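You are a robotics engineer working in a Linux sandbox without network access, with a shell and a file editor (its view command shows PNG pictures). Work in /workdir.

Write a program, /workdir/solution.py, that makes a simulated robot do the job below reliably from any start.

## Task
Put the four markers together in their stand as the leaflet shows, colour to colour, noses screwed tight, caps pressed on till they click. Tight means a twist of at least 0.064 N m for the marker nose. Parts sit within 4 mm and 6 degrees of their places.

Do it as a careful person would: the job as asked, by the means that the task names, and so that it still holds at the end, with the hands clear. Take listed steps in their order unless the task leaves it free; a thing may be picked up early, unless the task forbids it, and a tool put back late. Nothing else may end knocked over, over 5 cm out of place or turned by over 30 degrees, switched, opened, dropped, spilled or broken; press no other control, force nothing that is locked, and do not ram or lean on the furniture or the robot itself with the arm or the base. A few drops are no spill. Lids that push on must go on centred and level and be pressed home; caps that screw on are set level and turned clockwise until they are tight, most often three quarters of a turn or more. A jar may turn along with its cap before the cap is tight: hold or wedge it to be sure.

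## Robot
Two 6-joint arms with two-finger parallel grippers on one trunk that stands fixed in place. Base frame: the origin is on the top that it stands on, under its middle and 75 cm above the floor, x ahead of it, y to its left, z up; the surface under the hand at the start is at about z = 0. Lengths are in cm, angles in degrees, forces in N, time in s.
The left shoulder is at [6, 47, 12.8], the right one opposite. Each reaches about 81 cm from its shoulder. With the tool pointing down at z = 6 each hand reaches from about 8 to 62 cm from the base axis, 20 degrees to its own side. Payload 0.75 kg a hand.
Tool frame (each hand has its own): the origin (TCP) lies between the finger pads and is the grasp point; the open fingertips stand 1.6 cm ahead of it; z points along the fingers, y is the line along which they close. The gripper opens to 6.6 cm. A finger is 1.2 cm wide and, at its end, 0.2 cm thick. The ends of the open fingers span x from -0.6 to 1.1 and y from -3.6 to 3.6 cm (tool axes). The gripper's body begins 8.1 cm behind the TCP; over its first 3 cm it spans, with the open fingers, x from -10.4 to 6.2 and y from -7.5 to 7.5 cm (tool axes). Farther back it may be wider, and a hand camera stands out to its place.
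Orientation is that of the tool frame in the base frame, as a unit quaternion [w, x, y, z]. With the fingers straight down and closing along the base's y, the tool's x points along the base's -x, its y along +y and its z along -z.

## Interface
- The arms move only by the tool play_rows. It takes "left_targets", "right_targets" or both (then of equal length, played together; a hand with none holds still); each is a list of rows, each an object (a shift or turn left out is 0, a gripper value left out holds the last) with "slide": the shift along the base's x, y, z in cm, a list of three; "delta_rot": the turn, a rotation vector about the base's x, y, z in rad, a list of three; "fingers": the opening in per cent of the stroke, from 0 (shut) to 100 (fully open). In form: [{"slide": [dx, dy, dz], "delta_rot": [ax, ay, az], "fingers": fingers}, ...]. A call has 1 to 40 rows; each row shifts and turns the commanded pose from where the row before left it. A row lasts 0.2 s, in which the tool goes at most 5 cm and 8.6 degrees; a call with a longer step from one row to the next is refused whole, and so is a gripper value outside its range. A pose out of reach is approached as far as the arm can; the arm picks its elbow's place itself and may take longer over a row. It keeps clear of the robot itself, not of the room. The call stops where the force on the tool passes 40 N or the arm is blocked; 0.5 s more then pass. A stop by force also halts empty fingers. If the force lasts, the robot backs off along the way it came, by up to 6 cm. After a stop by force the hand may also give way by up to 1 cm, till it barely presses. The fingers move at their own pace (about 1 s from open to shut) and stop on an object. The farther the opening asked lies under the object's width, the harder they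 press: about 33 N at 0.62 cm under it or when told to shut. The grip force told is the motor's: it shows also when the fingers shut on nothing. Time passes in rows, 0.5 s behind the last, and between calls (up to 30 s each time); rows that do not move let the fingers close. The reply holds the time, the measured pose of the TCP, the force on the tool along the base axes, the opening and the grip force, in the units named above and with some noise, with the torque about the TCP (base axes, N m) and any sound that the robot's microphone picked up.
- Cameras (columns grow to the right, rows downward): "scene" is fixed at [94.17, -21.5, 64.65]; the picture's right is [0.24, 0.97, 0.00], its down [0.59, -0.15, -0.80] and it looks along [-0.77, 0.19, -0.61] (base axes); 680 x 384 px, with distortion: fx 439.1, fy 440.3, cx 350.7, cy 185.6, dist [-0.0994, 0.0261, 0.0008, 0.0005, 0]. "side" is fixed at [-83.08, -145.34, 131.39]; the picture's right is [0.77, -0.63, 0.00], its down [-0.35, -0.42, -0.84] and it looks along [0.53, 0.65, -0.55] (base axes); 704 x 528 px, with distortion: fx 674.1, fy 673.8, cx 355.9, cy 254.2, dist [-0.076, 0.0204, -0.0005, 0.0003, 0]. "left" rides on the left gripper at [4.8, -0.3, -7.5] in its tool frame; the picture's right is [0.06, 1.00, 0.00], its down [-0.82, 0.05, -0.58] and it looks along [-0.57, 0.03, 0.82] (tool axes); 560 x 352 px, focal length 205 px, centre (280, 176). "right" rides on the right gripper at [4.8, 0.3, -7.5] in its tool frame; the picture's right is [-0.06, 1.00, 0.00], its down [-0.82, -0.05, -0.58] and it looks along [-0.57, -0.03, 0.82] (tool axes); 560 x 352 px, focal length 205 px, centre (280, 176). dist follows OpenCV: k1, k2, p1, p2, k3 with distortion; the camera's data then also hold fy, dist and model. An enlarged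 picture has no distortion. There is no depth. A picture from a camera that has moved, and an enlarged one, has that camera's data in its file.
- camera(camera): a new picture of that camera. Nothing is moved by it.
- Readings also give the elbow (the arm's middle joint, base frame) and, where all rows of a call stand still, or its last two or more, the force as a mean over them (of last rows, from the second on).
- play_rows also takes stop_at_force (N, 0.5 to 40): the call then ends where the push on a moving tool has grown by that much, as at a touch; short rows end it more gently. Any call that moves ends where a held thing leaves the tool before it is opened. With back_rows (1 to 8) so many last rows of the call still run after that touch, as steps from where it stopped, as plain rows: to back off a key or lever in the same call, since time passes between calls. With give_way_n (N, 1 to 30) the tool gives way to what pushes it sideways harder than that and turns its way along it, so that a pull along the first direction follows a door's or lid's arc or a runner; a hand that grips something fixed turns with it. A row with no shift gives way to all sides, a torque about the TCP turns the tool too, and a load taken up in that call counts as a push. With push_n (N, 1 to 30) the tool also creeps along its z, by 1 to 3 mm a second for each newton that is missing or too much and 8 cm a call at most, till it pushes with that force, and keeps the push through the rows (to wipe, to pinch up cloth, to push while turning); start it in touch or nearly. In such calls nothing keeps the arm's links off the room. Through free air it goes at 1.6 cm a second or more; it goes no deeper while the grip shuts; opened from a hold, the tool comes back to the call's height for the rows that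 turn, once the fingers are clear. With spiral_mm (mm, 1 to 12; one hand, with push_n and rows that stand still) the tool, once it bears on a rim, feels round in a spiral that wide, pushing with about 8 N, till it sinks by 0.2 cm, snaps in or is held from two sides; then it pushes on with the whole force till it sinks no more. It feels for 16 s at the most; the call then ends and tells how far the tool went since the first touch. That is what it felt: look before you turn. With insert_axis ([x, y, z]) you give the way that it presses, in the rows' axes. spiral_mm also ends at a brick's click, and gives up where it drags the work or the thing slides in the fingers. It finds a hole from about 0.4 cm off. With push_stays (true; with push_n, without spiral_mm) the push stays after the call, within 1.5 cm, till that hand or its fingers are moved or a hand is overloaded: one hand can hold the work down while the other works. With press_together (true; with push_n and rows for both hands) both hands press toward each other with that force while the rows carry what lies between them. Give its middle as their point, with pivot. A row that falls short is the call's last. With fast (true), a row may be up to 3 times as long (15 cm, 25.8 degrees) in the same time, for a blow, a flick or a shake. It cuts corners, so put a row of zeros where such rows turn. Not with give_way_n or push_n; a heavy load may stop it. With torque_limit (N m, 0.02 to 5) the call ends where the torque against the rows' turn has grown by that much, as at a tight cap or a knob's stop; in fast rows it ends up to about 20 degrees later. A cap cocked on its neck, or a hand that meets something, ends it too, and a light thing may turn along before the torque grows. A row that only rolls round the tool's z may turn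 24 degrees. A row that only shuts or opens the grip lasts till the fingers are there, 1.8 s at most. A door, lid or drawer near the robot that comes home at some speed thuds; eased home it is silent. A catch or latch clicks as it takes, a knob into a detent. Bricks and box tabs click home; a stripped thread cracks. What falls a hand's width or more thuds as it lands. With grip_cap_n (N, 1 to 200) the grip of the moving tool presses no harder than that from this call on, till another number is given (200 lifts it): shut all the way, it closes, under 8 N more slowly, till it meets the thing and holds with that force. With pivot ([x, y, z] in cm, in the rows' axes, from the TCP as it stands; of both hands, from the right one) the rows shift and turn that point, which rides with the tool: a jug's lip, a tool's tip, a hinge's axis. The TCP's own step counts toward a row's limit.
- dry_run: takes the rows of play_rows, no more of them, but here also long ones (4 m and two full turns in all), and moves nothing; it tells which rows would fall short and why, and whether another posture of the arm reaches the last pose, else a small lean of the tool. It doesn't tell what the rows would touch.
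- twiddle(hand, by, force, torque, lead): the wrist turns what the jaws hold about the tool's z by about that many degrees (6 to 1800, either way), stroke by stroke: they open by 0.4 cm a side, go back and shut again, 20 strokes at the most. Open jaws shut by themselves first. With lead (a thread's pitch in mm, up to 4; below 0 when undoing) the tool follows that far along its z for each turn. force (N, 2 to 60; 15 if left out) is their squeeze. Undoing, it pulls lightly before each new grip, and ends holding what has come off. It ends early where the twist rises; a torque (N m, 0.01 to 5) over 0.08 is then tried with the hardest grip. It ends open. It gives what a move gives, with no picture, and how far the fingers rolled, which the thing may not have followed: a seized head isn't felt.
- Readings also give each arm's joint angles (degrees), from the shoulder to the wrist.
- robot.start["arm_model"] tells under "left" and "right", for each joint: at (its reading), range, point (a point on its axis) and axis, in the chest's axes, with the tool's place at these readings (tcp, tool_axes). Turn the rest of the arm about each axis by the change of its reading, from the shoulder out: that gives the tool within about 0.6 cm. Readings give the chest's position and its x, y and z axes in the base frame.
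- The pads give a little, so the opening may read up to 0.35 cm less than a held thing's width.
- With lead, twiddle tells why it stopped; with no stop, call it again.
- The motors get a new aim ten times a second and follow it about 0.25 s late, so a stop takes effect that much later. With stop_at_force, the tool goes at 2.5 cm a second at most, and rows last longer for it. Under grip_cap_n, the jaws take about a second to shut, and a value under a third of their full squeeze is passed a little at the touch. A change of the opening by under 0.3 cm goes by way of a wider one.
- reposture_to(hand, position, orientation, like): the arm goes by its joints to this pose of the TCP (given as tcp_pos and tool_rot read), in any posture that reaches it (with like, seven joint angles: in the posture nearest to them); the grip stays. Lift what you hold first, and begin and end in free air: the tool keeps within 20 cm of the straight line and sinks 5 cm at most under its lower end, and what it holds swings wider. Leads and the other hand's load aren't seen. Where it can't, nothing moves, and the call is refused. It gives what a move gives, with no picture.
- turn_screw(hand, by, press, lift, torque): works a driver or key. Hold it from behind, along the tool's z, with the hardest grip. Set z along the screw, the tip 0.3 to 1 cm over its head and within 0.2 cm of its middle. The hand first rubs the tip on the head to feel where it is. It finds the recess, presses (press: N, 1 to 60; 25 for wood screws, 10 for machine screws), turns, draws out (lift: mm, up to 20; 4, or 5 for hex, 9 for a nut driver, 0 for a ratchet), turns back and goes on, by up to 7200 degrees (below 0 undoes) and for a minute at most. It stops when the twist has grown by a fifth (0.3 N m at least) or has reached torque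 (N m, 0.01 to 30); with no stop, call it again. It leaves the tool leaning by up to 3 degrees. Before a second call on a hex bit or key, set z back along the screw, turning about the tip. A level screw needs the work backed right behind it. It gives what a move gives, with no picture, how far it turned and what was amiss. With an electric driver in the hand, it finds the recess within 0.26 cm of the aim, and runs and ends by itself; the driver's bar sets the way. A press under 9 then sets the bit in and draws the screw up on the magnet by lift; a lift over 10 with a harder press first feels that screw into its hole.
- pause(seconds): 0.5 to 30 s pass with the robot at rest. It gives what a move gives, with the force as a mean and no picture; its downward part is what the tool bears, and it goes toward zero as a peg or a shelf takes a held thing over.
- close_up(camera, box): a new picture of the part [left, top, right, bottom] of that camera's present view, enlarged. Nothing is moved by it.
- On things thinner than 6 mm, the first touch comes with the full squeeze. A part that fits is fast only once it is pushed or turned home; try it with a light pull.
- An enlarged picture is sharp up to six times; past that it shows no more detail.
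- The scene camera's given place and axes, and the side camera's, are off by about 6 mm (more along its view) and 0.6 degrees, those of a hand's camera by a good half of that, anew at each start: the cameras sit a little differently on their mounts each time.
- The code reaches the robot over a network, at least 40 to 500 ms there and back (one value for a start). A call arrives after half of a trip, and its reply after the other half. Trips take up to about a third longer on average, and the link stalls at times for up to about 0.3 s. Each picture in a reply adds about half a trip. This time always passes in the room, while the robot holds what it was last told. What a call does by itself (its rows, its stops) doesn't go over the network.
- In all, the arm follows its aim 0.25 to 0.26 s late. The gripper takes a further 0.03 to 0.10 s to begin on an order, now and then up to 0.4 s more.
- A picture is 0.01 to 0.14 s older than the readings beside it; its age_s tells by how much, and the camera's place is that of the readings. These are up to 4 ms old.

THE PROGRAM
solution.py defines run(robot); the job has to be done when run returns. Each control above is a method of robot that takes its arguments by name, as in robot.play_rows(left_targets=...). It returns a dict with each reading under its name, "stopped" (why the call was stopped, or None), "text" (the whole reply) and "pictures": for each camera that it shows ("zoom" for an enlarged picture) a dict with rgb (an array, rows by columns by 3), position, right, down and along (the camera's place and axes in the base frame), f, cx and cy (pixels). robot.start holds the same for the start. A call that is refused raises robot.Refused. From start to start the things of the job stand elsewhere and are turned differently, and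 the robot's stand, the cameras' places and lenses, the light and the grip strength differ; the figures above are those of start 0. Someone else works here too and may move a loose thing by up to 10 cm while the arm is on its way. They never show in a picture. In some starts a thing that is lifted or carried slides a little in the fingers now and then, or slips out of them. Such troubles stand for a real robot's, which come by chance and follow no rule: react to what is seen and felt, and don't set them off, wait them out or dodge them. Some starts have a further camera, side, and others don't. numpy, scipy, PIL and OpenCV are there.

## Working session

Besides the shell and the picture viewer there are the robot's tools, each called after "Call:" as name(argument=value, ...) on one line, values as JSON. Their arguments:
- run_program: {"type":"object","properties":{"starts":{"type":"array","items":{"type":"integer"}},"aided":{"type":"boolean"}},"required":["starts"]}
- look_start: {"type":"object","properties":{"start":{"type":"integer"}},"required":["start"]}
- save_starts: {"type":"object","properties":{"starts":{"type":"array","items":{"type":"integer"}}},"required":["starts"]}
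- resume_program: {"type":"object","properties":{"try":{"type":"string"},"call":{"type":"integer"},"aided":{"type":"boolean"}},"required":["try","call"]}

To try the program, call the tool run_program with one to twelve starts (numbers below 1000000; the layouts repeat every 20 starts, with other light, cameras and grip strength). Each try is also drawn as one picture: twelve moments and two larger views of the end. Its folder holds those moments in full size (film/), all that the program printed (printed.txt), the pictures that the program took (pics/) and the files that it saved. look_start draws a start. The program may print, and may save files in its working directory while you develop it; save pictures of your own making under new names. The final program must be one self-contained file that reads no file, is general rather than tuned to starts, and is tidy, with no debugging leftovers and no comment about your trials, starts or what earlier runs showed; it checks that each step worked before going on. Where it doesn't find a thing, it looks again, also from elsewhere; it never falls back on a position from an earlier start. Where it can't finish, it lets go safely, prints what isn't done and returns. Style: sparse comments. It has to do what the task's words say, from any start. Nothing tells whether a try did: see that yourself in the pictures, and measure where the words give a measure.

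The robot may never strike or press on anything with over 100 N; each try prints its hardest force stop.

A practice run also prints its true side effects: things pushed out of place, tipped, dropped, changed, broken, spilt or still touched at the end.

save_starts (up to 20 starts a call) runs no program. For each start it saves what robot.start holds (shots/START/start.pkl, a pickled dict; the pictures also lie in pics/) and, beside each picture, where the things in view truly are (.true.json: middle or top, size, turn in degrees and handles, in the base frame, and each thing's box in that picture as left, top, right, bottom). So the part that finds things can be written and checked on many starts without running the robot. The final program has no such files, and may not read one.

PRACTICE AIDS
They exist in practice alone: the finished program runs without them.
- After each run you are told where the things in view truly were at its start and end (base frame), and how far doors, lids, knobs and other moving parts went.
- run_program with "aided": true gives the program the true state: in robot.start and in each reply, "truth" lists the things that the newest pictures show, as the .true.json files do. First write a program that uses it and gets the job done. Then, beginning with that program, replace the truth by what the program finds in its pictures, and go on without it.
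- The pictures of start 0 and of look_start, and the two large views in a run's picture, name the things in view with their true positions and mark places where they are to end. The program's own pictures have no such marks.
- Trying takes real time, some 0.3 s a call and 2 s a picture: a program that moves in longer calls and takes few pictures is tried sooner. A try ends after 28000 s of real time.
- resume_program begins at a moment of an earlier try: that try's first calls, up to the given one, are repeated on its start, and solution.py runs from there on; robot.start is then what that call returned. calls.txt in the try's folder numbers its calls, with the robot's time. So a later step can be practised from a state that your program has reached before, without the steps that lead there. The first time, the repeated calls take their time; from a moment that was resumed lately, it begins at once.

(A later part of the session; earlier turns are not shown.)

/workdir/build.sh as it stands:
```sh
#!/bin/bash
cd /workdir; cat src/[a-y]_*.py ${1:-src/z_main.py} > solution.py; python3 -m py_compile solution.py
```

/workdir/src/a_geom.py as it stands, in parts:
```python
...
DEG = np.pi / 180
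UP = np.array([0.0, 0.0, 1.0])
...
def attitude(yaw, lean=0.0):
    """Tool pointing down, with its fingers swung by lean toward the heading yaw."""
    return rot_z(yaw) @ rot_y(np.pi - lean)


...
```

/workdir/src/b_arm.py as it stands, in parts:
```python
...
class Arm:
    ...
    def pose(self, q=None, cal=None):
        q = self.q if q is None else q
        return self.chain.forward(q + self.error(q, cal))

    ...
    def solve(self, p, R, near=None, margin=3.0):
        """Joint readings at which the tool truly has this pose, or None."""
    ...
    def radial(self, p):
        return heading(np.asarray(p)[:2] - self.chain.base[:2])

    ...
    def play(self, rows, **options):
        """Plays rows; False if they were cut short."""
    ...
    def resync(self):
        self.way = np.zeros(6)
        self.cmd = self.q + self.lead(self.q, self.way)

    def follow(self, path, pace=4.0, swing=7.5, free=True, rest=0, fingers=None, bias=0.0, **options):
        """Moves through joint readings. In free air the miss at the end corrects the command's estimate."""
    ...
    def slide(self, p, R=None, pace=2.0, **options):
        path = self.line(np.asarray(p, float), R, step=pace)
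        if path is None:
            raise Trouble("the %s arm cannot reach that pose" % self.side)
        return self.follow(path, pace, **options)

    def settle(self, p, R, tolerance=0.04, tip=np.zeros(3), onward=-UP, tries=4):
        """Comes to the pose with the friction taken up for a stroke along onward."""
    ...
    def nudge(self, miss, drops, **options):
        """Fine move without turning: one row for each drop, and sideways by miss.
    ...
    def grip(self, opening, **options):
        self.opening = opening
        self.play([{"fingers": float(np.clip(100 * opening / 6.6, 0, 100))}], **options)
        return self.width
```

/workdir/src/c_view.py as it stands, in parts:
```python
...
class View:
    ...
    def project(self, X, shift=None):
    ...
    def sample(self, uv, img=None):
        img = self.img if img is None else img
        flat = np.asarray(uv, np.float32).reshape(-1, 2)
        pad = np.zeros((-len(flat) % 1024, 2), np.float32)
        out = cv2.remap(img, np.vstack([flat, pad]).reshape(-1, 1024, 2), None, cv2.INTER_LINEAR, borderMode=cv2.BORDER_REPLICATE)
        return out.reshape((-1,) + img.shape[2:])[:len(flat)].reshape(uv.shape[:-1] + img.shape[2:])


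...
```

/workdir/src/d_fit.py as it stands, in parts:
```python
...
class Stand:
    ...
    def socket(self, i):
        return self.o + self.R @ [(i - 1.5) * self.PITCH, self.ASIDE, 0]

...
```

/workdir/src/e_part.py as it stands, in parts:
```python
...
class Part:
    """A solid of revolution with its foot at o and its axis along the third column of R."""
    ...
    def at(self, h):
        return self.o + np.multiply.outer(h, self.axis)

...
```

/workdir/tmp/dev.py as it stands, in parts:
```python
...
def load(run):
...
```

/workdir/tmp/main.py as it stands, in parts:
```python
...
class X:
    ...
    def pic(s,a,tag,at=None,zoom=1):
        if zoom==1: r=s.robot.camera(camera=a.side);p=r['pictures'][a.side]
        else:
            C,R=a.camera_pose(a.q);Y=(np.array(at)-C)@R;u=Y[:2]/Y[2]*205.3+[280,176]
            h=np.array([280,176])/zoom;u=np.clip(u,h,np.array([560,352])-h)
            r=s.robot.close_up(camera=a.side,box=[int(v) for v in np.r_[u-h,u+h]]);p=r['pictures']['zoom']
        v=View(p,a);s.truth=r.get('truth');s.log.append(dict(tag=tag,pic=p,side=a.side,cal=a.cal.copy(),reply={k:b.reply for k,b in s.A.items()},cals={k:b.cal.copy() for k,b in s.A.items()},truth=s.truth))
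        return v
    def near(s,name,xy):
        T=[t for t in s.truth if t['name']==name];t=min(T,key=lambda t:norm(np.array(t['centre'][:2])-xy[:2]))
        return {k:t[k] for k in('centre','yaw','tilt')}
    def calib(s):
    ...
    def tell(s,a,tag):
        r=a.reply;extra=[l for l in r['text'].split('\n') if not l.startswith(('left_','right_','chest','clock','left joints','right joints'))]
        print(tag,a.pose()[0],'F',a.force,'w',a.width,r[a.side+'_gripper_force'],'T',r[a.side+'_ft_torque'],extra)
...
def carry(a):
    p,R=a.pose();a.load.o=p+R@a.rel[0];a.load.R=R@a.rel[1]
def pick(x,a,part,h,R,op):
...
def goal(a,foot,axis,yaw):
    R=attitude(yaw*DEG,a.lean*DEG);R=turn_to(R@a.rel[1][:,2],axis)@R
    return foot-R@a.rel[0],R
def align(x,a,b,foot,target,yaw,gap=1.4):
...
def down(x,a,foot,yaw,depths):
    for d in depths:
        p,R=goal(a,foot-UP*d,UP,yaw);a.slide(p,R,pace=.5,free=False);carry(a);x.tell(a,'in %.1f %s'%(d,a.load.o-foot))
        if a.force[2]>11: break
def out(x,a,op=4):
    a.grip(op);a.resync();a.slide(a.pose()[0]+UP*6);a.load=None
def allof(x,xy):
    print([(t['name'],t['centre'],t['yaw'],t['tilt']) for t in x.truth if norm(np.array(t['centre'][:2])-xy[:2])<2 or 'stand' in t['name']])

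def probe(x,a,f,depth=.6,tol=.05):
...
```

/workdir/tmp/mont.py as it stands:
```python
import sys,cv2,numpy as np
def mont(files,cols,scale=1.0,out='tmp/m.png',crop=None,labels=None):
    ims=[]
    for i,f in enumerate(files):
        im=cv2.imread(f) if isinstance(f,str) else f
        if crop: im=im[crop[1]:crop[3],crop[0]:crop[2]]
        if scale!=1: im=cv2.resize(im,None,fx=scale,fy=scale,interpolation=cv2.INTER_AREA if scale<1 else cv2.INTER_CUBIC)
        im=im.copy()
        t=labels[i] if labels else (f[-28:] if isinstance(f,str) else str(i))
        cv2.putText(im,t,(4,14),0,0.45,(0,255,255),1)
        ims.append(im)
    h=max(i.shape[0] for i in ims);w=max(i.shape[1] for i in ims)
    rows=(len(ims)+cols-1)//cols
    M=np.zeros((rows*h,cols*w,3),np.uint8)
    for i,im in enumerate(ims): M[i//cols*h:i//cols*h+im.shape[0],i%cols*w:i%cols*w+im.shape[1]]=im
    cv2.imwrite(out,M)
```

```bash
cd /workdir; cat > exp/e7.py <<'E'
def state(x,h):
    x.truth=x.robot.camera(camera='right')['truth']
    b,n=x.near('marker barrel',h),x.near('marker nose',h)
    return 'barrel %s y%d t%d nose %s y%d t%d rel %d'%(b['centre'],b['yaw'],b['tilt'],n['centre'],n['yaw'],n['tilt'],(b['yaw']-n['yaw'])%360)
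def go(x):
    V={439:0,412:1,365:2,487:3}[int(x.robot.start['pictures']['scene']['f'])]
    x.calib();L,R,st=x.L,x.R,x.st;L.lean=R.lean=0
    hole=st.socket(1);print('hole',hole);S=x.shift;yaw=-30
    if V==0:
        x.go(R,[30,-22,24],90,55)
        for yw,op in ((0,6.6),(-90,6.6),(-90,3),(-90,0),(90,3)):
            x.go(L,[30,14,20],yw,0,fingers=op,rest=5);x.pic(R,'geom',L.pose()[0]+UP*9,2)
        x.go(L,[30,14,20],0,0,fingers=3,rest=5);x.pic(R,'geom',L.pose()[0]+UP*3,5)
        x.go(L,[30,14,20],-90,0,fingers=3,rest=5);x.pic(R,'geom',L.pose()[0]+UP*3,5)
    x.go(R,hole+[-13,-15,12],47,30)
    b=Part('barrel','red',np.array([25.3,29,.8])+S);pick(x,L,b,7,attitude(0),3.6)
    f=align(x,L,R,hole,None,yaw)
    if not probe(x,L,f): return
    down(x,L,f,yaw,[2.7])
    out(x,L)
    b.o,b.R=hole-UP*2.95,np.eye(3);b.sunk=[(-1,3.1)]
    L.slide(L.pose()[0]+UP*6)
    c=Part('cartridge','red',np.array([42.7,22,.8])+S);pick(x,L,c,9.3,attitude(0),3)
    f=align(x,L,R,b.at(9.5),b,yaw)
    if not probe(x,L,f): return
    down(x,L,f,yaw,[3,7.2]);out(x,L,3)
    L.slide(L.pose()[0]+UP*6)
    n=Part('nose','red',np.array([19.5,8.6,0])+S);pick(x,L,n,2.2,attitude(-90*DEG),4.5)
    f=align(x,L,R,b.at(9.5),b,yaw,2.5)
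    probe(x,L,f+UP*1.4,1.9)
    if L.width<2: return
    print(state(x,hole));carry(L);ax=L.load.o.copy();ax[:2]=(f[:2]+ax[:2])/2
    L.grip(3.5);L.resync();stops=0
    lean=25 if V==2 else 0;rad=L.radial(hole)/DEG;half=60 if lean else 150
    plan=[(8,.1)]*(10 if lean else 4)+{0:[(20,.12),(20,.12),(30,.2),(30,.3),(30,.45)],1:[(20,.12),(20,.12),(20,-.05),(20,-.07),(20,-.1),(20,.12),(20,.12)],2:[(20,.12)]*3,3:[(16,.09),(16,.09)]}[V]
    for k,(push,lim) in enumerate(plan):
        p=ax+UP*(1.7-min(k/(10 if lean else 4),1)*.6);sg=np.sign(lim);hh=half if push<10 else 45
        hs=(rad+sg*np.linspace(hh,-hh,int(hh/3.75)+1))*DEG
        q=L.solve(p,attitude(hs[0],lean*DEG),L.q);L.follow([q],swing=8);L.settle(p,attitude(hs[0],lean*DEG),.1);L.grip(0)
        o=dict(push_n=push)
        if lean: o['insert_axis']=[0,0,-1]
        try:
            L.play([{}]*3,**o)
        except x.robot.Refused as e:
            print('REFUSED',e);del o['insert_axis'];L.play([{}]*3,**o)
        x.tell(L,'pushed');j=L.q[5]
        if lean:
            L.resync();L.follow([L.solve(p,attitude(h,lean*DEG),L.q) for h in hs[1:]],swing=8,free=False,torque_limit=abs(lim),**o)
        else:
            z=L.pose()[1][:,2];st_=15 if push<10 else 6;L.play([{'delta_rot':list(z*st_*sg*DEG)}]*int(2*hh/st_),torque_limit=abs(lim),**o)
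        x.tell(L,'push %d lim %.2f turned %d'%(push,lim,(L.q[5]-j)/DEG));print('   ',state(x,hole))
        L.grip(3.5);L.resync()
    x.pic(R,'end',hole+UP*9,4)
    L.slide(L.pose()[0]+UP*8)
    x.go(L,hole+[-13,17,13],-52,30)
    n.o=ax-UP*.6;n.R=np.eye(3);n.sunk=[]
    cp=Part('cap','red',np.array([41.3,-35.6,0])+S);x.go(R,[30,-30,22],0);R.lean=lean;pick(x,R,cp,2.6,attitude(0,lean*DEG),4.5)
    R.slide(R.pose()[0]+UP*2)
    def al(foot):
        a,b_=R,L;p,Q=goal(R,foot+UP*5,UP,50);R.follow([R.solve(p,Q)]);return align(x,R,L,foot,n,50,.8)
    f=al(n.at(6))
    carry(R);e=f-R.load.o;R.nudge(e,[.4]*4);carry(R);e=f-R.load.o
    R.nudge(e,[.15]*24,stop_at_force=5);carry(R);x.tell(R,'cap down %s'%(R.load.o-f));x.pic(L,'cap',hole+UP*9,4)
    if V==3:
        R.grip(4);R.resync();R.slide(R.pose()[0]+UP*5);R.grip(0);x.pic(L,'cap',hole+UP*9,4)
        R.nudge(e*0,[.2]*25,stop_at_force=4);x.tell(R,'touch')
    for push in (6,10,14,18,24,30):
        o=dict(push_n=push)
        if lean: o['insert_axis']=[0,0,-1]
        R.play([{}]*12,**o);x.tell(R,'press %d'%push)
        if 'click' in R.reply['text']: break
    x.pic(L,'cap',hole+UP*9,4);R.grip(4);R.resync();R.slide(R.pose()[0]+UP*5);x.pic(L,'cap',hole+UP*9,4);allof(x,hole)
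    print({k:v for k,v in R.reply.items() if not k.startswith(('left','right','chest','truth','text'))})
E
cat exp/common.py exp/lib2.py exp/e7.py > tmp/main.py; ./build.sh tmp/main.py
```

```text
(no output)
```

Call:
run_program(starts=[0,20,40,60], aided=true)

```text
start 0: the program crashed; ended at 341 s after 195 calls; force stops 0; side effects: pens red cap is still touched; picture: runs/016_start0/film.png
truly, at the start (base frame, cm): marker stand middle [27.9, 2.9, 1.9], turned -94.0 degrees; marker barrel middle [36.9, 29.0, 5.6], turned -90.0 degrees; ink cartridge middle [31.1, 22.0, 6.1], turned -90.0 degrees; marker barrel middle [25.3, 29.0, 5.6], turned -90.0 degrees; ink cartridge middle [42.7, 22.0, 6.1], turned -90.0 degrees; marker barrel middle [42.7, 29.0, 5.6], turned -90.0 degrees; ink cartridge middle [25.3, 22.0, 6.1], turned -90.0 degrees; marker barrel middle [31.1, 29.0, 5.6], turned -90.0 degrees; ink cartridge middle [36.9, 22.0, 6.1], turned -90.0 degrees; marker nose middle [20.1, -22.7, 3.0], turned -129.0 degrees; nib cap middle [18.1, -8.6, 2.0], turned -71.0 degrees; marker nose middle [19.5, 8.6, 3.0], turned 70.0 degrees; nib cap middle [41.3, -35.6, 2.0], turned -1.0 degrees; marker nose middle [46.6, -9.1, 3.0], turned -130.0 degrees; nib cap middle [14.2, -26.1, 2.0], turned -147.0 degrees; marker nose middle [29.4, -20.0, 3.8], turned -81.0 degrees
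truly, at the end (base frame, cm): marker stand middle [27.9, 2.9, 1.9], turned -94.0 degrees; marker barrel middle [36.9, 29.0, 5.6], turned -90.0 degrees; ink cartridge middle [31.1, 22.0, 6.1], turned -90.0 degrees; marker barrel middle [28.7, 6.1, 5.5], turned -101.0 degrees; ink cartridge middle [28.8, 6.2, 6.4], turned -133.0 degrees; marker barrel middle [42.7, 29.0, 5.6], turned -90.0 degrees; ink cartridge middle [25.3, 22.0, 6.1], turned -90.0 degrees; marker barrel middle [31.1, 29.0, 5.6], turned -90.0 degrees; ink cartridge middle [36.9, 22.0, 6.1], turned -90.0 degrees; marker nose middle [20.1, -22.7, 3.0], turned -129.0 degrees; nib cap middle [18.1, -8.6, 2.0], turned -71.0 degrees; marker nose middle [28.7, 6.1, 12.4], turned 143.0 degrees; nib cap middle [41.5, -35.5, 20.0], turned -2.0 degrees; marker nose middle [46.6, -9.1, 3.0], turned -130.0 degrees; nib cap middle [14.2, -26.1, 2.0], turned -147.0 degrees; marker nose middle [29.4, -20.0, 3.8], turned -81.0 degrees
 y-15 t3 rel 116
pushed [28.85  6.09 11.3 ] F [-0.3  1.2 18.2] w 2.35 32.6 T [0.38, 0.11, 0.03] []
push 20 lim 0.12 turned -88 [28.85  5.91 11.23] F [0.3 1.4 5. ] w 2.35 33.8 T [0.03, 0.1, 0.0] ['stopped in row 15 (left hand): the torque grew by the amount asked; the commanded pose is now the measured one']
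    barrel [28.8, 6.0, 5.5] y14 t3 nose [28.8, 5.7, 12.4] y-102 t3 rel 116
pushed [28.71  6.08 11.36] F [-0.5  1.7 22.4] w 2.46 32.6 T [0.38, 0.06, 0.0] []
push 30 lim 0.20 turned -82 [28.64  5.41  7.22] F [ 1.  -0.8  5.6] w 2.13 33.2 T [0.02, 0.15, -0.05] ['stopped in row 15 (left hand): the torque grew by the amount asked; the commanded pose is now the measured one']
    barrel [28.7, 6.1, 5.5] y-22 t3 nose [28.7, 5.8, 12.4] y-139 t3 rel 117
pushed [28.75  6.08 11.37] F [-1.4  2.5 22.2] w 2.49 33.1 T [0.37, 0.07, 0.0] []
push 30 lim 0.30 turned -44 [29.11  5.75  9.96] F [-1.9  1.9  6.3] w 2.26 32.8 T [-0.09, -0.16, -0.14] ['stopped in row 9 (left hand): the torque grew by the amount asked; the commanded pose is now the measured one']
    barrel [28.9, 6.0, 5.5] y-48 t5 nose [29.3, 5.5, 12.4] y-163 t5 rel 115
pushed [28.85  6.07 11.37] F [-0.4  1.7 22.7] w 2.38 32.8 T [0.33, 0.07, -0.06] []
push 30 lim 0.45 turned -88 [28.65  5.54  8.05] F [-3.7  3.6 24.9] w 2.15 33.2 T [0.31, 0.28, 0.19] []
    barrel [28.8, 6.0, 5.5] y-102 t2 nose [28.7, 5.8, 12.4] y142 t2 rel 116
pick cap [-0.2  -0.13  0.01] ([np.float64(0.6810344827586207)], [116])
grip [ 41.02 -35.69   2.7 ] F [-0.5  1.2  4.3] w 2.18 33.3 T [0.08, 0.05, -0.03] []
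Traceback (most recent call last):
  File "solution.py", line 737, in run
    try: go(x)
         ~~^^^
  File "solution.py", line 869, in go
    f=al(n.at(6))
  File "solution.py", line 868, in al
    a,b_=R,L;p,Q=goal(R,foot+UP*5,UP,50);R.follow([R.solve(p,Q)]);return align(x,R,L,foot,n,50,.8)
                                         ~~~~~~~~^^^^^^^^^^^^^^^^
  File "solution.py", line 250, in follow
    rows, cmd, way = self.rows(path, pace, swing, bias)
                     ~~~~~~~~~^^^^^^^^^^^^^^^^^^^^^^^^^
  File "solution.py", line 215, in rows
    way = np.where(np.abs(q - last) > 0.01 * DEG, np.sign(q - last), way)
                          ~~^~~~~~
TypeError: unsupported operand type(s) for -: 'NoneType' and 'float'

start 20: the program crashed; ended at 357 s after 200 calls; force stops 0; side effects: pens red cap is still touched; picture: runs/016_start20/film.png
truly, at the start (base frame, cm): marker stand middle [27.9, 2.9, 1.9], turned -94.0 degrees; marker barrel middle [36.9, 29.0, 5.6], turned -90.0 degrees; ink cartridge middle [31.1, 22.0, 6.1], turned -90.0 degrees; marker barrel middle [25.3, 29.0, 5.6], turned -90.0 degrees; ink cartridge middle [42.7, 22.0, 6.1], turned -90.0 degrees; marker barrel middle [42.7, 29.0, 5.6], turned -90.0 degrees; ink cartridge middle [25.3, 22.0, 6.1], turned -90.0 degrees; marker barrel middle [31.1, 29.0, 5.6], turned -90.0 degrees; ink cartridge middle [36.9, 22.0, 6.1], turned -90.0 degrees; marker nose middle [20.1, -22.7, 3.0], turned -129.0 degrees; nib cap middle [18.1, -8.6, 2.0], turned -71.0 degrees; marker nose middle [19.5, 8.6, 3.0], turned 70.0 degrees; nib cap middle [41.3, -35.6, 2.0], turned -1.0 degrees; marker nose middle [46.6, -9.1, 3.0], turned -130.0 degrees; nib cap middle [14.2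, -26.1, 2.0], turned -147.0 degrees; marker nose middle [29.4, -20.0, 3.8], turned -81.0 degrees
truly, at the end (base frame, cm): marker stand middle [27.9, 2.9, 1.9], turned -94.0 degrees; marker barrel middle [36.9, 29.0, 5.6], turned -90.0 degrees; ink cartridge middle [31.1, 22.0, 6.1], turned -90.0 degrees; marker barrel middle [28.7, 6.2, 5.5], turned -17.0 degrees; ink cartridge middle [28.7, 6.2, 6.4], turned 17.0 degrees; marker barrel middle [42.7, 29.0, 5.6], turned -90.0 degrees; ink cartridge middle [25.3, 22.0, 6.1], turned -90.0 degrees; marker barrel middle [31.1, 29.0, 5.6], turned -90.0 degrees; ink cartridge middle [36.9, 22.0, 6.1], turned -90.0 degrees; marker nose middle [20.1, -22.7, 3.0], turned -129.0 degrees; nib cap middle [18.1, -8.6, 2.0], turned -71.0 degrees; marker nose middle [28.7, 6.2, 12.4], turned -124.0 degrees; nib cap middle [41.7, -35.5, 20.2], turned -1.0 degrees; marker nose middle [46.6, -9.1, 3.0], turned -130.0 degrees; nib cap middle [14.2, -26.1, 2.0], turned -147.0 degrees; marker nose middle [29.4, -20.0, 3.8], turned -81.0 degrees
0.07 turned 30 [29.25  5.9  10.2 ] F [-0.5  1.2  3.7] w 2.23 21.9 T [-0.13, -0.03, 0.05] ['stopped in row 6 (left hand): the torque grew by the amount asked; the commanded pose is now the measured one']
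    barrel [28.8, 6.0, 5.5] y32 t3 nose [29.0, 5.6, 12.4] y-75 t3 rel 107
pushed [29.11  6.08 11.09] F [-0.1 -0.4 15.7] w 2.4 21.9 T [0.15, 0.19, -0.05] []
push 20 lim -0.10 turned 34 [29.22  5.99 10.24] F [-0.7  0.2  3.7] w 2.29 21.8 T [-0.09, -0.01, 0.03] ['stopped in row 7 (left hand): the torque grew by the amount asked; the commanded pose is now the measured one']
    barrel [28.8, 6.0, 5.5] y69 t3 nose [29.1, 5.7, 12.4] y-36 t3 rel 105
pushed [29.26  6.11 11.14] F [ 1.5 -1.5 15.9] w 2.52 22.0 T [0.21, 0.04, 0.04] []
push 20 lim 0.12 turned -80 [29.02  5.81  9.67] F [-2.3  2.4  0.4] w 2.12 22.2 T [-0.14, -0.03, -0.04] ['stopped in row 15 (left hand): the torque grew by the amount asked; the commanded pose is now the measured one']
    barrel [28.8, 6.0, 5.5] y13 t2 nose [28.8, 5.8, 12.4] y-92 t2 rel 105
pushed [29.15  6.15 11.25] F [ 0.1  1.3 18.6] w 2.43 21.7 T [0.3, 0.04, -0.06] []
push 20 lim 0.12 turned -37 [29.2   5.96 10.23] F [-1.5  2.8  1.2] w 2.24 22.2 T [-0.18, 0.0, -0.02] ['stopped in row 7 (left hand): the torque grew by the amount asked; the commanded pose is now the measured one']
    barrel [28.8, 6.0, 5.5] y-16 t3 nose [29.0, 5.7, 12.4] y-123 t3 rel 107
pick cap [-0.12 -0.36 -0.  ] ([np.float64(0.7413793103448276)], [116])
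grip [ 41.63 -35.84   2.72] F [2.9 1.  6.5] w 2.18 22.3 T [0.01, 0.12, -0.01] []
Traceback (most recent call last):
  File "solution.py", line 737, in run
    try: go(x)
         ~~^^^
  File "solution.py", line 869, in go
    f=al(n.at(6))
  File "solution.py", line 868, in al
    a,b_=R,L;p,Q=goal(R,foot+UP*5,UP,50);R.follow([R.solve(p,Q)]);return align(x,R,L,foot,n,50,.8)
                                         ~~~~~~~~^^^^^^^^^^^^^^^^
  File "solution.py", line 250, in follow
    rows, cmd, way = self.rows(path, pace, swing, bias)
                     ~~~~~~~~~^^^^^^^^^^^^^^^^^^^^^^^^^
  File "solution.py", line 215, in rows
    way = np.where(np.abs(q - last) > 0.01 * DEG, np.sign(q - last), way)
                          ~~^~~~~~
TypeError: unsupported operand type(s) for -: 'NoneType' and 'float'

start 40: the program ran to its end; ended at 393 s after 236 calls; force stops 0; side effects: none; picture: runs/016_start40/film.png
truly, at the start (base frame, cm): marker stand middle [27.9, 2.9, 1.9], turned -94.0 degrees; marker barrel middle [36.9, 29.0, 5.6], turned -90.0 degrees; ink cartridge middle [31.1, 22.0, 6.1], turned -90.0 degrees; marker barrel middle [25.3, 29.0, 5.6], turned -90.0 degrees; ink cartridge middle [42.7, 22.0, 6.1], turned -90.0 degrees; marker barrel middle [42.7, 29.0, 5.6], turned -90.0 degrees; ink cartridge middle [25.3, 22.0, 6.1], turned -90.0 degrees; marker barrel middle [31.1, 29.0, 5.6], turned -90.0 degrees; ink cartridge middle [36.9, 22.0, 6.1], turned -90.0 degrees; marker nose middle [20.1, -22.7, 3.0], turned -129.0 degrees; nib cap middle [18.1, -8.6, 2.0], turned -71.0 degrees; marker nose middle [19.5, 8.6, 3.0], turned 70.0 degrees; nib cap middle [41.3, -35.6, 2.0], turned -1.0 degrees; marker nose middle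 [46.6, -9.1, 3.0], turned -130.0 degrees; nib cap middle [14.2, -26.1, 2.0], turned -147.0 degrees; marker nose middle [29.4, -20.0, 3.8], turned -81.0 degrees
truly, at the end (base frame, cm): marker stand middle [27.9, 2.9, 1.9], turned -94.0 degrees; marker barrel middle [36.9, 29.0, 5.6], turned -90.0 degrees; ink cartridge middle [31.1, 22.0, 6.1], turned -90.0 degrees; marker barrel middle [28.7, 6.2, 5.5], turned 49.0 degrees; ink cartridge middle [28.8, 6.1, 6.4], turned 44.0 degrees; marker barrel middle [42.7, 29.0, 5.6], turned -90.0 degrees; ink cartridge middle [25.3, 22.0, 6.1], turned -90.0 degrees; marker barrel middle [31.1, 29.0, 5.6], turned -90.0 degrees; ink cartridge middle [36.9, 22.0, 6.1], turned -90.0 degrees; marker nose middle [20.1, -22.7, 3.0], turned -129.0 degrees; nib cap middle [18.1, -8.6, 2.0], turned -71.0 degrees; marker nose middle [28.7, 6.2, 12.4], turned -60.0 degrees; nib cap middle [28.7, 6.2, 14.2], turned 50.0 degrees; marker nose middle [46.6, -9.1, 3.0], turned -130.0 degrees; nib cap middle [14.2, -26.1, 2.0], turned -147.0 degrees; marker nose middle [29.4, -20.0, 3.8], turned -81.0 degrees
3, 0.06] []
    barrel [28.6, 6.1, 5.5] y-132 t2 nose [28.5, 5.9, 12.4] y152 t2 rel 76
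pushed [28.68  5.93 10.99] F [-2.   2.7 19.9] w 2.45 33.0 T [0.36, 0.08, 0.06] []
push 20 lim 0.12 turned -103 [28.62  5.81 10.87] F [-1.1  1.5  5.2] w 2.38 32.7 T [0.28, 0.29, -0.04] ['stopped in row 15 (left hand): the torque grew by the amount asked; the commanded pose is now the measured one']
    barrel [28.8, 5.9, 5.5] y-156 t4 nose [28.9, 5.5, 12.4] y95 t4 rel 109
pushed [28.65  5.88 11.05] F [-2.8  2.6 19.8] w 2.45 33.2 T [0.4, 0.08, 0.14] []
push 20 lim 0.12 turned -128 [28.4   5.93 10.91] F [-4.3  5.5 22.9] w 2.38 32.9 T [-0.02, 0.14, 0.16] []
    barrel [28.7, 6.0, 5.5] y117 t3 nose [28.6, 5.7, 12.4] y8 t3 rel 109
pushed [28.73  6.02 10.98] F [-0.5  1.7 18.1] w 2.46 33.2 T [0.32, 0.15, 0.05] []
push 20 lim 0.12 turned -120 [28.56  5.86 10.81] F [-0.1  1.5  4.2] w 2.37 33.3 T [0.07, 0.23, -0.06] ['stopped in row 16 (left hand): the torque grew by the amount asked; the commanded pose is now the measured one']
    barrel [28.8, 6.0, 5.5] y49 t3 nose [28.8, 5.6, 12.4] y-60 t3 rel 109
pick cap [-0.06  0.04  0.01] ([np.float64(0.6610169491525424)], [118])
grip [ 40.99 -35.52   2.82] F [0.6 0.5 3.1] w 2.22 32.9 T [-0.03, 0.15, -0.09] []
  align [0.74 0.88 0.59] rel [ 1.11 -0.01  2.84] [-22.62  -0.22 -52.64] toolerr [ 0.11 -0.1   0.08] [ 0.24 -0.35  0.17] miss [-0.07  0.27  0.57] [-1.18 -1.42 57.27] [ 1.19 -1.74 57.26]
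cap down [ 0.   -0.02 -3.26] [28.34  5.98 15.21] F [-0.2 -2.1  1.8] w 2.22 33.1 T [0.02, 0.06, 0.01] ['heard: snap', "stopped in row 24 (right hand): the force on the tool changed by as much as was asked; the commanded pose now lies on the row's line, as far along as the tool got"]
press 6 [28.37  6.02 15.19] F [1.  3.1 7.7] w 2.22 32.5 T [-0.26, 0.14, -0.03] []
press 10 [28.42  6.09 15.17] F [ 0.2  1.1 10.4] w 2.22 33.2 T [-0.28, 0.16, -0.04] []
press 14 [28.51  6.17 15.15] F [ 1.2  0.9 15.8] w 2.22 33.0 T [-0.26, 0.12, -0.05] []
press 18 [28.66  6.33 15.13] F [ 0.6  0.7 19.3] w 2.22 33.1 T [-0.27, 0.07, 0.0] []
press 24 [28.87  6.54 15.1 ] F [ 0.3  0.  25.7] w 2.22 33.4 T [-0.22, 0.06, -0.03] []
press 30 [29.26  6.73 14.96] F [ 1.2  0.2 32.1] w 2.22 33.0 T [-0.11, 0.04, -0.02] []
[('marker stand', [27.9, 2.9, 1.9], -94.0, 0), ('marker barrel', [28.7, 6.2, 5.5], 49.0, 0), ('ink cartridge', [28.8, 6.1, 6.4], 44.0, 0), ('marker nose', [28.7, 6.2, 12.4], -60.0, 0), ('nib cap', [28.7, 6.2, 14.2], 50.0, 0)]
{'stopped': None, 'clock': 393.0, 'pictures': {}}

start 60: the program crashed; ended at 333 s after 186 calls; force stops 0; side effects: pens red cap is still touched; picture: runs/016_start60/film.png
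truly, at the start (base frame, cm): marker stand middle [27.9, 2.9, 1.9], turned -94.0 degrees; marker barrel middle [36.9, 29.0, 5.6], turned -90.0 degrees; ink cartridge middle [31.1, 22.0, 6.1], turned -90.0 degrees; marker barrel middle [25.3, 29.0, 5.6], turned -90.0 degrees; ink cartridge middle [42.7, 22.0, 6.1], turned -90.0 degrees; marker barrel middle [42.7, 29.0, 5.6], turned -90.0 degrees; ink cartridge middle [25.3, 22.0, 6.1], turned -90.0 degrees; marker barrel middle [31.1, 29.0, 5.6], turned -90.0 degrees; ink cartridge middle [36.9, 22.0, 6.1], turned -90.0 degrees; marker nose middle [20.1, -22.7, 3.0], turned -129.0 degrees; nib cap middle [18.1, -8.6, 2.0], turned -71.0 degrees; marker nose middle [19.5, 8.6, 3.0], turned 70.0 degrees; nib cap middle [41.4, -35.6, 2.0], turned -1.0 degrees; marker nose middle [46.6, -9.1, 3.0], turned -130.0 degrees; nib cap middle [14.2, -26.1, 2.0], turned -147.0 degrees; marker nose middle [29.4, -20.0, 3.8], turned -80.0 degrees
truly, at the end (base frame, cm): marker stand middle [27.9, 2.9, 1.9], turned -94.0 degrees; marker barrel middle [36.9, 29.0, 5.6], turned -90.0 degrees; ink cartridge middle [31.1, 22.0, 6.1], turned -90.0 degrees; marker barrel middle [28.7, 6.2, 5.5], turned 99.0 degrees; ink cartridge middle [28.7, 6.1, 6.4], turned 88.0 degrees; marker barrel middle [42.7, 29.0, 5.6], turned -90.0 degrees; ink cartridge middle [25.3, 22.0, 6.1], turned -90.0 degrees; marker barrel middle [31.1, 29.0, 5.6], turned -90.0 degrees; ink cartridge middle [36.9, 22.0, 6.1], turned -90.0 degrees; marker nose middle [20.1, -22.7, 3.0], turned -129.0 degrees; nib cap middle [18.1, -8.6, 2.0], turned -71.0 degrees; marker nose middle [28.7, 6.2, 12.4], turned -2.0 degrees; nib cap middle [41.6, -35.6, 20.0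], turned 0.0 degrees; marker nose middle [46.6, -9.1, 3.0], turned -130.0 degrees; nib cap middle [14.2, -26.1, 2.0], turned -147.0 degrees; marker nose middle [29.4, -20.0, 3.8], turned -80.0 degrees
 F [ 1.9 -4.  11. ] w 2.4 26.1 T [0.02, -0.06, 0.04] []
    barrel [28.8, 6.1, 5.5] y-133 t2 nose [29.0, 5.9, 12.7] y-105 t2 rel 332
pushed [28.89  6.2  11.49] F [ 0.5 -1.4 11.7] w 2.5 26.4 T [0.22, 0.06, 0.02] []
push 8 lim 0.10 turned -298 [28.84  6.04 11.31] F [ 1.3 -3.8 12.1] w 2.49 25.8 T [0.15, -0.01, 0.02] []
    barrel [28.7, 6.1, 5.5] y-136 t1 nose [28.8, 5.9, 12.5] y-44 t1 rel 268
pushed [28.82  6.25 11.4 ] F [ 2.1 -1.  10.8] w 2.44 26.0 T [0.12, 0.09, 0.0] []
push 8 lim 0.10 turned -298 [28.87  6.22 11.28] F [ 2.8 -2.8  8.9] w 2.43 26.1 T [0.08, -0.06, 0.05] []
    barrel [28.8, 6.2, 5.4] y108 t1 nose [28.9, 6.1, 12.4] y15 t1 rel 93
pushed [28.86  6.04 11.01] F [-0.3  1.7 18.2] w 2.39 25.9 T [0.31, 0.08, 0.02] []
push 16 lim 0.09 turned -21 [28.9   6.08 10.88] F [-1.  -0.1  2.9] w 2.39 25.7 T [-0.11, -0.04, 0.0] ['stopped in row 5 (left hand): the torque grew by the amount asked; the commanded pose is now the measured one']
    barrel [28.8, 6.0, 5.5] y101 t2 nose [28.9, 5.9, 12.4] y0 t2 rel 101
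pushed [28.99  6.04 10.82] F [ 0.  -0.6 16.2] w 2.51 25.8 T [0.28, 0.02, 0.03] []
push 16 lim 0.09 turned -3 [29.01  6.04 10.85] F [-0.9  0.9  1.2] w 2.51 25.8 T [-0.14, -0.04, -0.03] ['stopped in row 3 (left hand): the torque grew by the amount asked; the commanded pose is now the measured one']
    barrel [28.8, 6.1, 5.5] y98 t2 nose [28.9, 5.9, 12.4] y-2 t2 rel 100
pick cap [-0.23 -0.24  0.  ] ([np.float64(0.7413793103448276)], [116])
grip [ 41.09 -35.9    2.51] F [ 0.3 -0.1  3.6] w 2.21 26.4 T [-0.07, 0.11, 0.05] []
Traceback (most recent call last):
  File "solution.py", line 737, in run
    try: go(x)
         ~~^^^
  File "solution.py", line 869, in go
    f=al(n.at(6))
  File "solution.py", line 868, in al
    a,b_=R,L;p,Q=goal(R,foot+UP*5,UP,50);R.follow([R.solve(p,Q)]);return align(x,R,L,foot,n,50,.8)
                                         ~~~~~~~~^^^^^^^^^^^^^^^^
  File "solution.py", line 250, in follow
    rows, cmd, way = self.rows(path, pace, swing, bias)
                     ~~~~~~~~~^^^^^^^^^^^^^^^^^^^^^^^^^
  File "solution.py", line 215, in rows
    way = np.where(np.abs(q - last) > 0.01 * DEG, np.sign(q - last), way)
                          ~~^~~~~~
TypeError: unsupported operand type(s) for -: 'NoneType' and 'float'
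```

```bash
cd /workdir; for s in 0 20 40; do echo == $s; grep -A40 -m1 "^pushed" runs/016_start$s/printed.txt | grep -v "^pushed" | sed "s/the torque grew by the amount asked; the commanded pose is now the measured one/TQ/; s/stopped in//" | cut -c1-170 | paste - - | head -14; done; cat > tmp/t9.py <<'E'
from dev import *
A,st,view,log=load('016_start0')
ims=[]
for i,e in enumerate(log):
    if e['tag']!='geom': continue
    v=view(i);p,R=A['left'].pose()
    k=0 if abs(R[0,0])>.7 else 1
    U,Z=np.meshgrid(np.arange(-13,13,.05),np.arange(-22,3,.05))
    if v.f[0]>900: U,Z=np.meshgrid(np.arange(-13,13,.05)/2.5,(np.arange(-22,3,.05)+2)/2.5)
    P=p+U[...,None]*R[:,k]+Z[...,None]*R[:,2]
    im=np.clip(255*(v.sample(v.project(P),v.rgb)[...,::-1]/150)**.6,0,255).astype(np.uint8).copy()
    for u in range(-12,13,2):
        x=int(np.argmin(abs(U[0]-u)));im[::4,x]=(0,255,255) if u else (0,0,255)
    for z in range(-22,3,2):
        y=int(np.argmin(abs(Z[:,0]-z)));im[y,::4]=(0,255,255) if z else (0,0,255)
    ims.append(im);print(k,A['left'].width,(v.C-p)@R)
mont(ims,4,.95,'/workdir/tmp/m1.png')
E
cd tmp; python3 t9.py
```

```text
== 0
push 8 lim 0.10 turned -298 [28.78  6.12 11.94] F [ 2.5 -4.1  9.8] w 2.4 33.4 T [0.12, -0.02, 0.0] []	    barrel [28.8, 6.1, 5.5] y-124 t2 nose [28.9, 6.0, 12.8] y-175 t2 rel 51
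push 8 lim 0.10 turned -298 [28.76  6.08 11.69] F [ 1.9 -3.9 10.1] w 2.47 33.2 T [0.07, -0.04, 0.04] []	    barrel [28.7, 6.1, 5.5] y-126 t1 nose [28.9, 6.0, 12.7] y-114 t2 rel 348
push 8 lim 0.10 turned -298 [28.7   6.17 11.6 ] F [ 1.5 -4.5 10.6] w 2.4 33.1 T [0.01, -0.05, 0.02] []	    barrel [28.8, 6.1, 5.5] y-120 t2 nose [29.0, 6.0, 12.5] y4 t2 rel 236
push 8 lim 0.10 turned -298 [28.76  6.14 11.34] F [ 3.1 -3.7 10. ] w 2.45 32.9 T [0.13, -0.01, 0.08] []	    barrel [28.8, 6.1, 5.4] y165 t1 nose [28.8, 6.1, 12.4] y65 t1 rel 100
push 20 lim 0.12 turned -76 [28.76  5.88 11.32] F [ 0.8 -1.1  4.2] w 2.4 33.0 T [0.15, 0.13, 0.0] [' row 15 (left hand): TQ']	    barrel [28.7, 6.0, 5.5] y101 t4 nose [28.7, 5.6, 12.4] y-15 t3 rel 116
push 20 lim 0.12 turned -88 [28.85  5.91 11.23] F [0.3 1.4 5. ] w 2.35 33.8 T [0.03, 0.1, 0.0] [' row 15 (left hand): TQ']	    barrel [28.8, 6.0, 5.5] y14 t3 nose [28.8, 5.7, 12.4] y-102 t3 rel 116
push 30 lim 0.20 turned -82 [28.64  5.41  7.22] F [ 1.  -0.8  5.6] w 2.13 33.2 T [0.02, 0.15, -0.05] [' row 15 (left hand): TQ']	    barrel [28.7, 6.1, 5.5] y-22 t3 nose [28.7, 5.8, 12.4] y-139 t3 rel 117
push 30 lim 0.30 turned -44 [29.11  5.75  9.96] F [-1.9  1.9  6.3] w 2.26 32.8 T [-0.09, -0.16, -0.14] [' row 9 (left hand): TQ']	    barrel [28.9, 6.0, 5.5] y-48 t5 nose [29.3, 5.5, 12.4] y-163 t5 rel 115
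push 30 lim 0.45 turned -88 [28.65  5.54  8.05] F [-3.7  3.6 24.9] w 2.15 33.2 T [0.31, 0.28, 0.19] []	    barrel [28.8, 6.0, 5.5] y-102 t2 nose [28.7, 5.8, 12.4] y142 t2 rel 116
pick cap [-0.2  -0.13  0.01] ([np.float64(0.6810344827586207)], [116])	grip [ 41.02 -35.69   2.7 ] F [-0.5  1.2  4.3] w 2.18 33.3 T [0.08, 0.05, -0.03] []
Traceback (most recent call last):	  File "<frozen runpy>", line 203, in _run_module_as_main
== 20
push 8 lim 0.10 turned -298 [29.13  6.12 11.66] F [ 2.4 -3.5 11. ] w 2.4 22.0 T [0.09, 0.03, 0.01] []	    barrel [28.7, 6.1, 5.4] y-140 t1 nose [28.7, 6.0, 12.8] y-177 t1 rel 37
push 8 lim 0.10 turned -299 [28.9   6.17 11.65] F [ 1.9 -3.3  9.1] w 2.51 22.1 T [0.07, 0.0, -0.01] []	    barrel [28.7, 6.1, 5.5] y-142 t2 nose [28.8, 5.9, 12.7] y-115 t2 rel 333
push 8 lim 0.10 turned -299 [29.04  6.12 11.21] F [ 2.5 -2.7 11.1] w 2.47 21.8 T [0.12, 0.0, -0.02] []	    barrel [28.8, 6.0, 5.4] y-145 t1 nose [28.8, 5.9, 12.5] y-58 t1 rel 273
push 8 lim 0.10 turned -299 [29.01  6.22 11.44] F [ 1.8 -2.2 10.1] w 2.43 21.8 T [0.19, -0.01, 0.03] []	    barrel [28.8, 6.1, 5.5] y95 t2 nose [28.9, 5.9, 12.4] y4 t2 rel 91
push 20 lim 0.12 turned -81 [29.02  5.86  9.23] F [-1.8  2.   1.5] w 2.12 21.9 T [-0.1, -0.03, -0.04] [' row 15 (left hand): TQ']	    barrel [28.7, 6.0, 5.5] y48 t2 nose [28.8, 5.8, 12.4] y-44 t2 rel 92
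push 20 lim 0.12 turned -72 [29.18  5.97 11.12] F [-0.7  1.6  3.7] w 2.41 22.0 T [-0.09, 0.04, -0.01] [' row 14 (left hand): TQ']	    barrel [28.8, 6.0, 5.5] y-14 t3 nose [29.0, 5.7, 12.4] y-121 t3 rel 107
push 20 lim -0.05 turned 19 [29.17  6.05 10.21] F [0.1 0.8 1.5] w 2.33 22.1 T [-0.16, -0.13, 0.01] [' row 5 (left hand): TQ']	    barrel [28.8, 6.0, 5.5] y-3 t3 nose [28.9, 5.7, 12.4] y-110 t3 rel 107
push 20 lim -0.07 turned 30 [29.25  5.9  10.2 ] F [-0.5  1.2  3.7] w 2.23 21.9 T [-0.13, -0.03, 0.05] [' row 6 (left hand): TQ']	    barrel [28.8, 6.0, 5.5] y32 t3 nose [29.0, 5.6, 12.4] y-75 t3 rel 107
push 20 lim -0.10 turned 34 [29.22  5.99 10.24] F [-0.7  0.2  3.7] w 2.29 21.8 T [-0.09, -0.01, 0.03] [' row 7 (left hand): TQ']	    barrel [28.8, 6.0, 5.5] y69 t3 nose [29.1, 5.7, 12.4] y-36 t3 rel 105
push 20 lim 0.12 turned -80 [29.02  5.81  9.67] F [-2.3  2.4  0.4] w 2.12 22.2 T [-0.14, -0.03, -0.04] [' row 15 (left hand): TQ']	    barrel [28.8, 6.0, 5.5] y13 t2 nose [28.8, 5.8, 12.4] y-92 t2 rel 105
push 20 lim 0.12 turned -37 [29.2   5.96 10.23] F [-1.5  2.8  1.2] w 2.24 22.2 T [-0.18, 0.0, -0.02] [' row 7 (left hand): TQ']	    barrel [28.8, 6.0, 5.5] y-16 t3 nose [29.0, 5.7, 12.4] y-123 t3 rel 107
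pick cap [-0.12 -0.36 -0.  ] ([np.float64(0.7413793103448276)], [116])	grip [ 41.63 -35.84   2.72] F [2.9 1.  6.5] w 2.18 22.3 T [0.01, 0.12, -0.01] []
Traceback (most recent call last):	  File "<frozen runpy>", line 203, in _run_module_as_main
== 40
push 8 lim 0.10 turned -159 [28.31  6.1  11.48] F [-3.1  2.3  9.6] w 2.48 32.7 T [-0.05, 0.01, 0.03] []	    barrel [28.6, 6.1, 5.4] y-126 t1 nose [28.5, 6.1, 12.9] y12 t1 rel 222
push 8 lim 0.10 turned -160 [28.33  6.08 11.43] F [-2.8  1.5  8.7] w 2.46 32.3 T [-0.12, -0.09, 0.05] []	    barrel [28.6, 6.1, 5.5] y-121 t2 nose [28.5, 5.9, 12.9] y-96 t2 rel 335
push 8 lim 0.10 turned -160 [28.36  6.15 11.43] F [-3.2  3.3 10.2] w 2.42 32.6 T [-0.07, -0.05, 0.01] []	    barrel [28.6, 6.1, 5.4] y-111 t1 nose [28.5, 6.0, 12.8] y163 t1 rel 86
push 8 lim 0.10 turned -163 [28.58  6.2  10.04] F [-1.3  4.4  8.6] w 2.27 33.2 T [0.04, -0.03, 0.02] []	    barrel [28.6, 5.9, 5.5] y-113 t4 nose [28.4, 5.4, 12.8] y66 t4 rel 181
push 8 lim 0.10 turned -162 [28.58  6.18  9.97] F [-2.7  4.3  8.9] w 2.33 33.3 T [0.01, -0.06, 0.01] []	    barrel [28.7, 6.0, 5.5] y-120 t3 nose [28.5, 5.6, 12.7] y-34 t3 rel 274
push 8 lim 0.10 turned -163 [28.67  6.24  9.88] F [-1.8  3.   7.6] w 2.26 32.7 T [-0.04, -0.11, 0.02] []	    barrel [28.7, 6.0, 5.5] y-144 t3 nose [28.6, 5.6, 12.7] y-129 t3 rel 345
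push 8 lim 0.10 turned -160 [28.47  6.13 11.19] F [-1.5  3.3  9.1] w 2.46 32.9 T [-0.04, -0.09, 0.02] []	    barrel [28.7, 6.1, 5.4] y-139 t1 nose [28.6, 6.0, 12.6] y123 t1 rel 98
push 8 lim 0.10 turned -160 [28.33  6.15 10.89] F [-2.1  1.8  9.5] w 2.47 32.7 T [-0.1, -0.1, 0.03] []	    barrel [28.6, 6.1, 5.4] y-136 t1 nose [28.5, 6.1, 12.5] y14 t1 rel 210
push 8 lim 0.10 turned -160 [28.32  6.13 10.96] F [-2.3  2.4 10.3] w 2.48 33.2 T [-0.06, -0.04, 0.05] []	    barrel [28.6, 6.1, 5.4] y-132 t1 nose [28.5, 6.0, 12.5] y-94 t1 rel 322
push 8 lim 0.10 turned -160 [28.29  6.05 11.13] F [-2.5  1.8  8.3] w 2.48 33.1 T [-0.14, -0.03, 0.06] []	    barrel [28.6, 6.1, 5.5] y-132 t2 nose [28.5, 5.9, 12.4] y152 t2 rel 76
push 20 lim 0.12 turned -103 [28.62  5.81 10.87] F [-1.1  1.5  5.2] w 2.38 32.7 T [0.28, 0.29, -0.04] [' row 15 (left hand): TQ']	    barrel [28.8, 5.9, 5.5] y-156 t4 nose [28.9, 5.5, 12.4] y95 t4 rel 109
push 20 lim 0.12 turned -128 [28.4   5.93 10.91] F [-4.3  5.5 22.9] w 2.38 32.9 T [-0.02, 0.14, 0.16] []	    barrel [28.7, 6.0, 5.5] y117 t3 nose [28.6, 5.7, 12.4] y8 t3 rel 109
push 20 lim 0.12 turned -120 [28.56  5.86 10.81] F [-0.1  1.5  4.2] w 2.37 33.3 T [0.07, 0.23, -0.06] [' row 16 (left hand): TQ']	    barrel [28.8, 6.0, 5.5] y49 t3 nose [28.8, 5.6, 12.4] y-60 t3 rel 109
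pick cap [-0.06  0.04  0.01] ([np.float64(0.6610169491525424)], [118])	grip [ 40.99 -35.52   2.82] F [0.6 0.5 3.1] w 2.22 32.9 T [-0.03, 0.15, -0.09] []
0 6.59 [  0.08 -45.02  -4.55]
1 6.59 [-45.79  -0.62  -4.66]
1 3.0 [-45.33  -0.3   -4.25]
1 0.0 [-45.22  -0.21  -4.02]
1 2.99 [45.31  0.28 -3.09]
0 2.99 [  0.6  -45.17  -3.22]
1 2.99 [-45.2   -0.32  -4.36]
```

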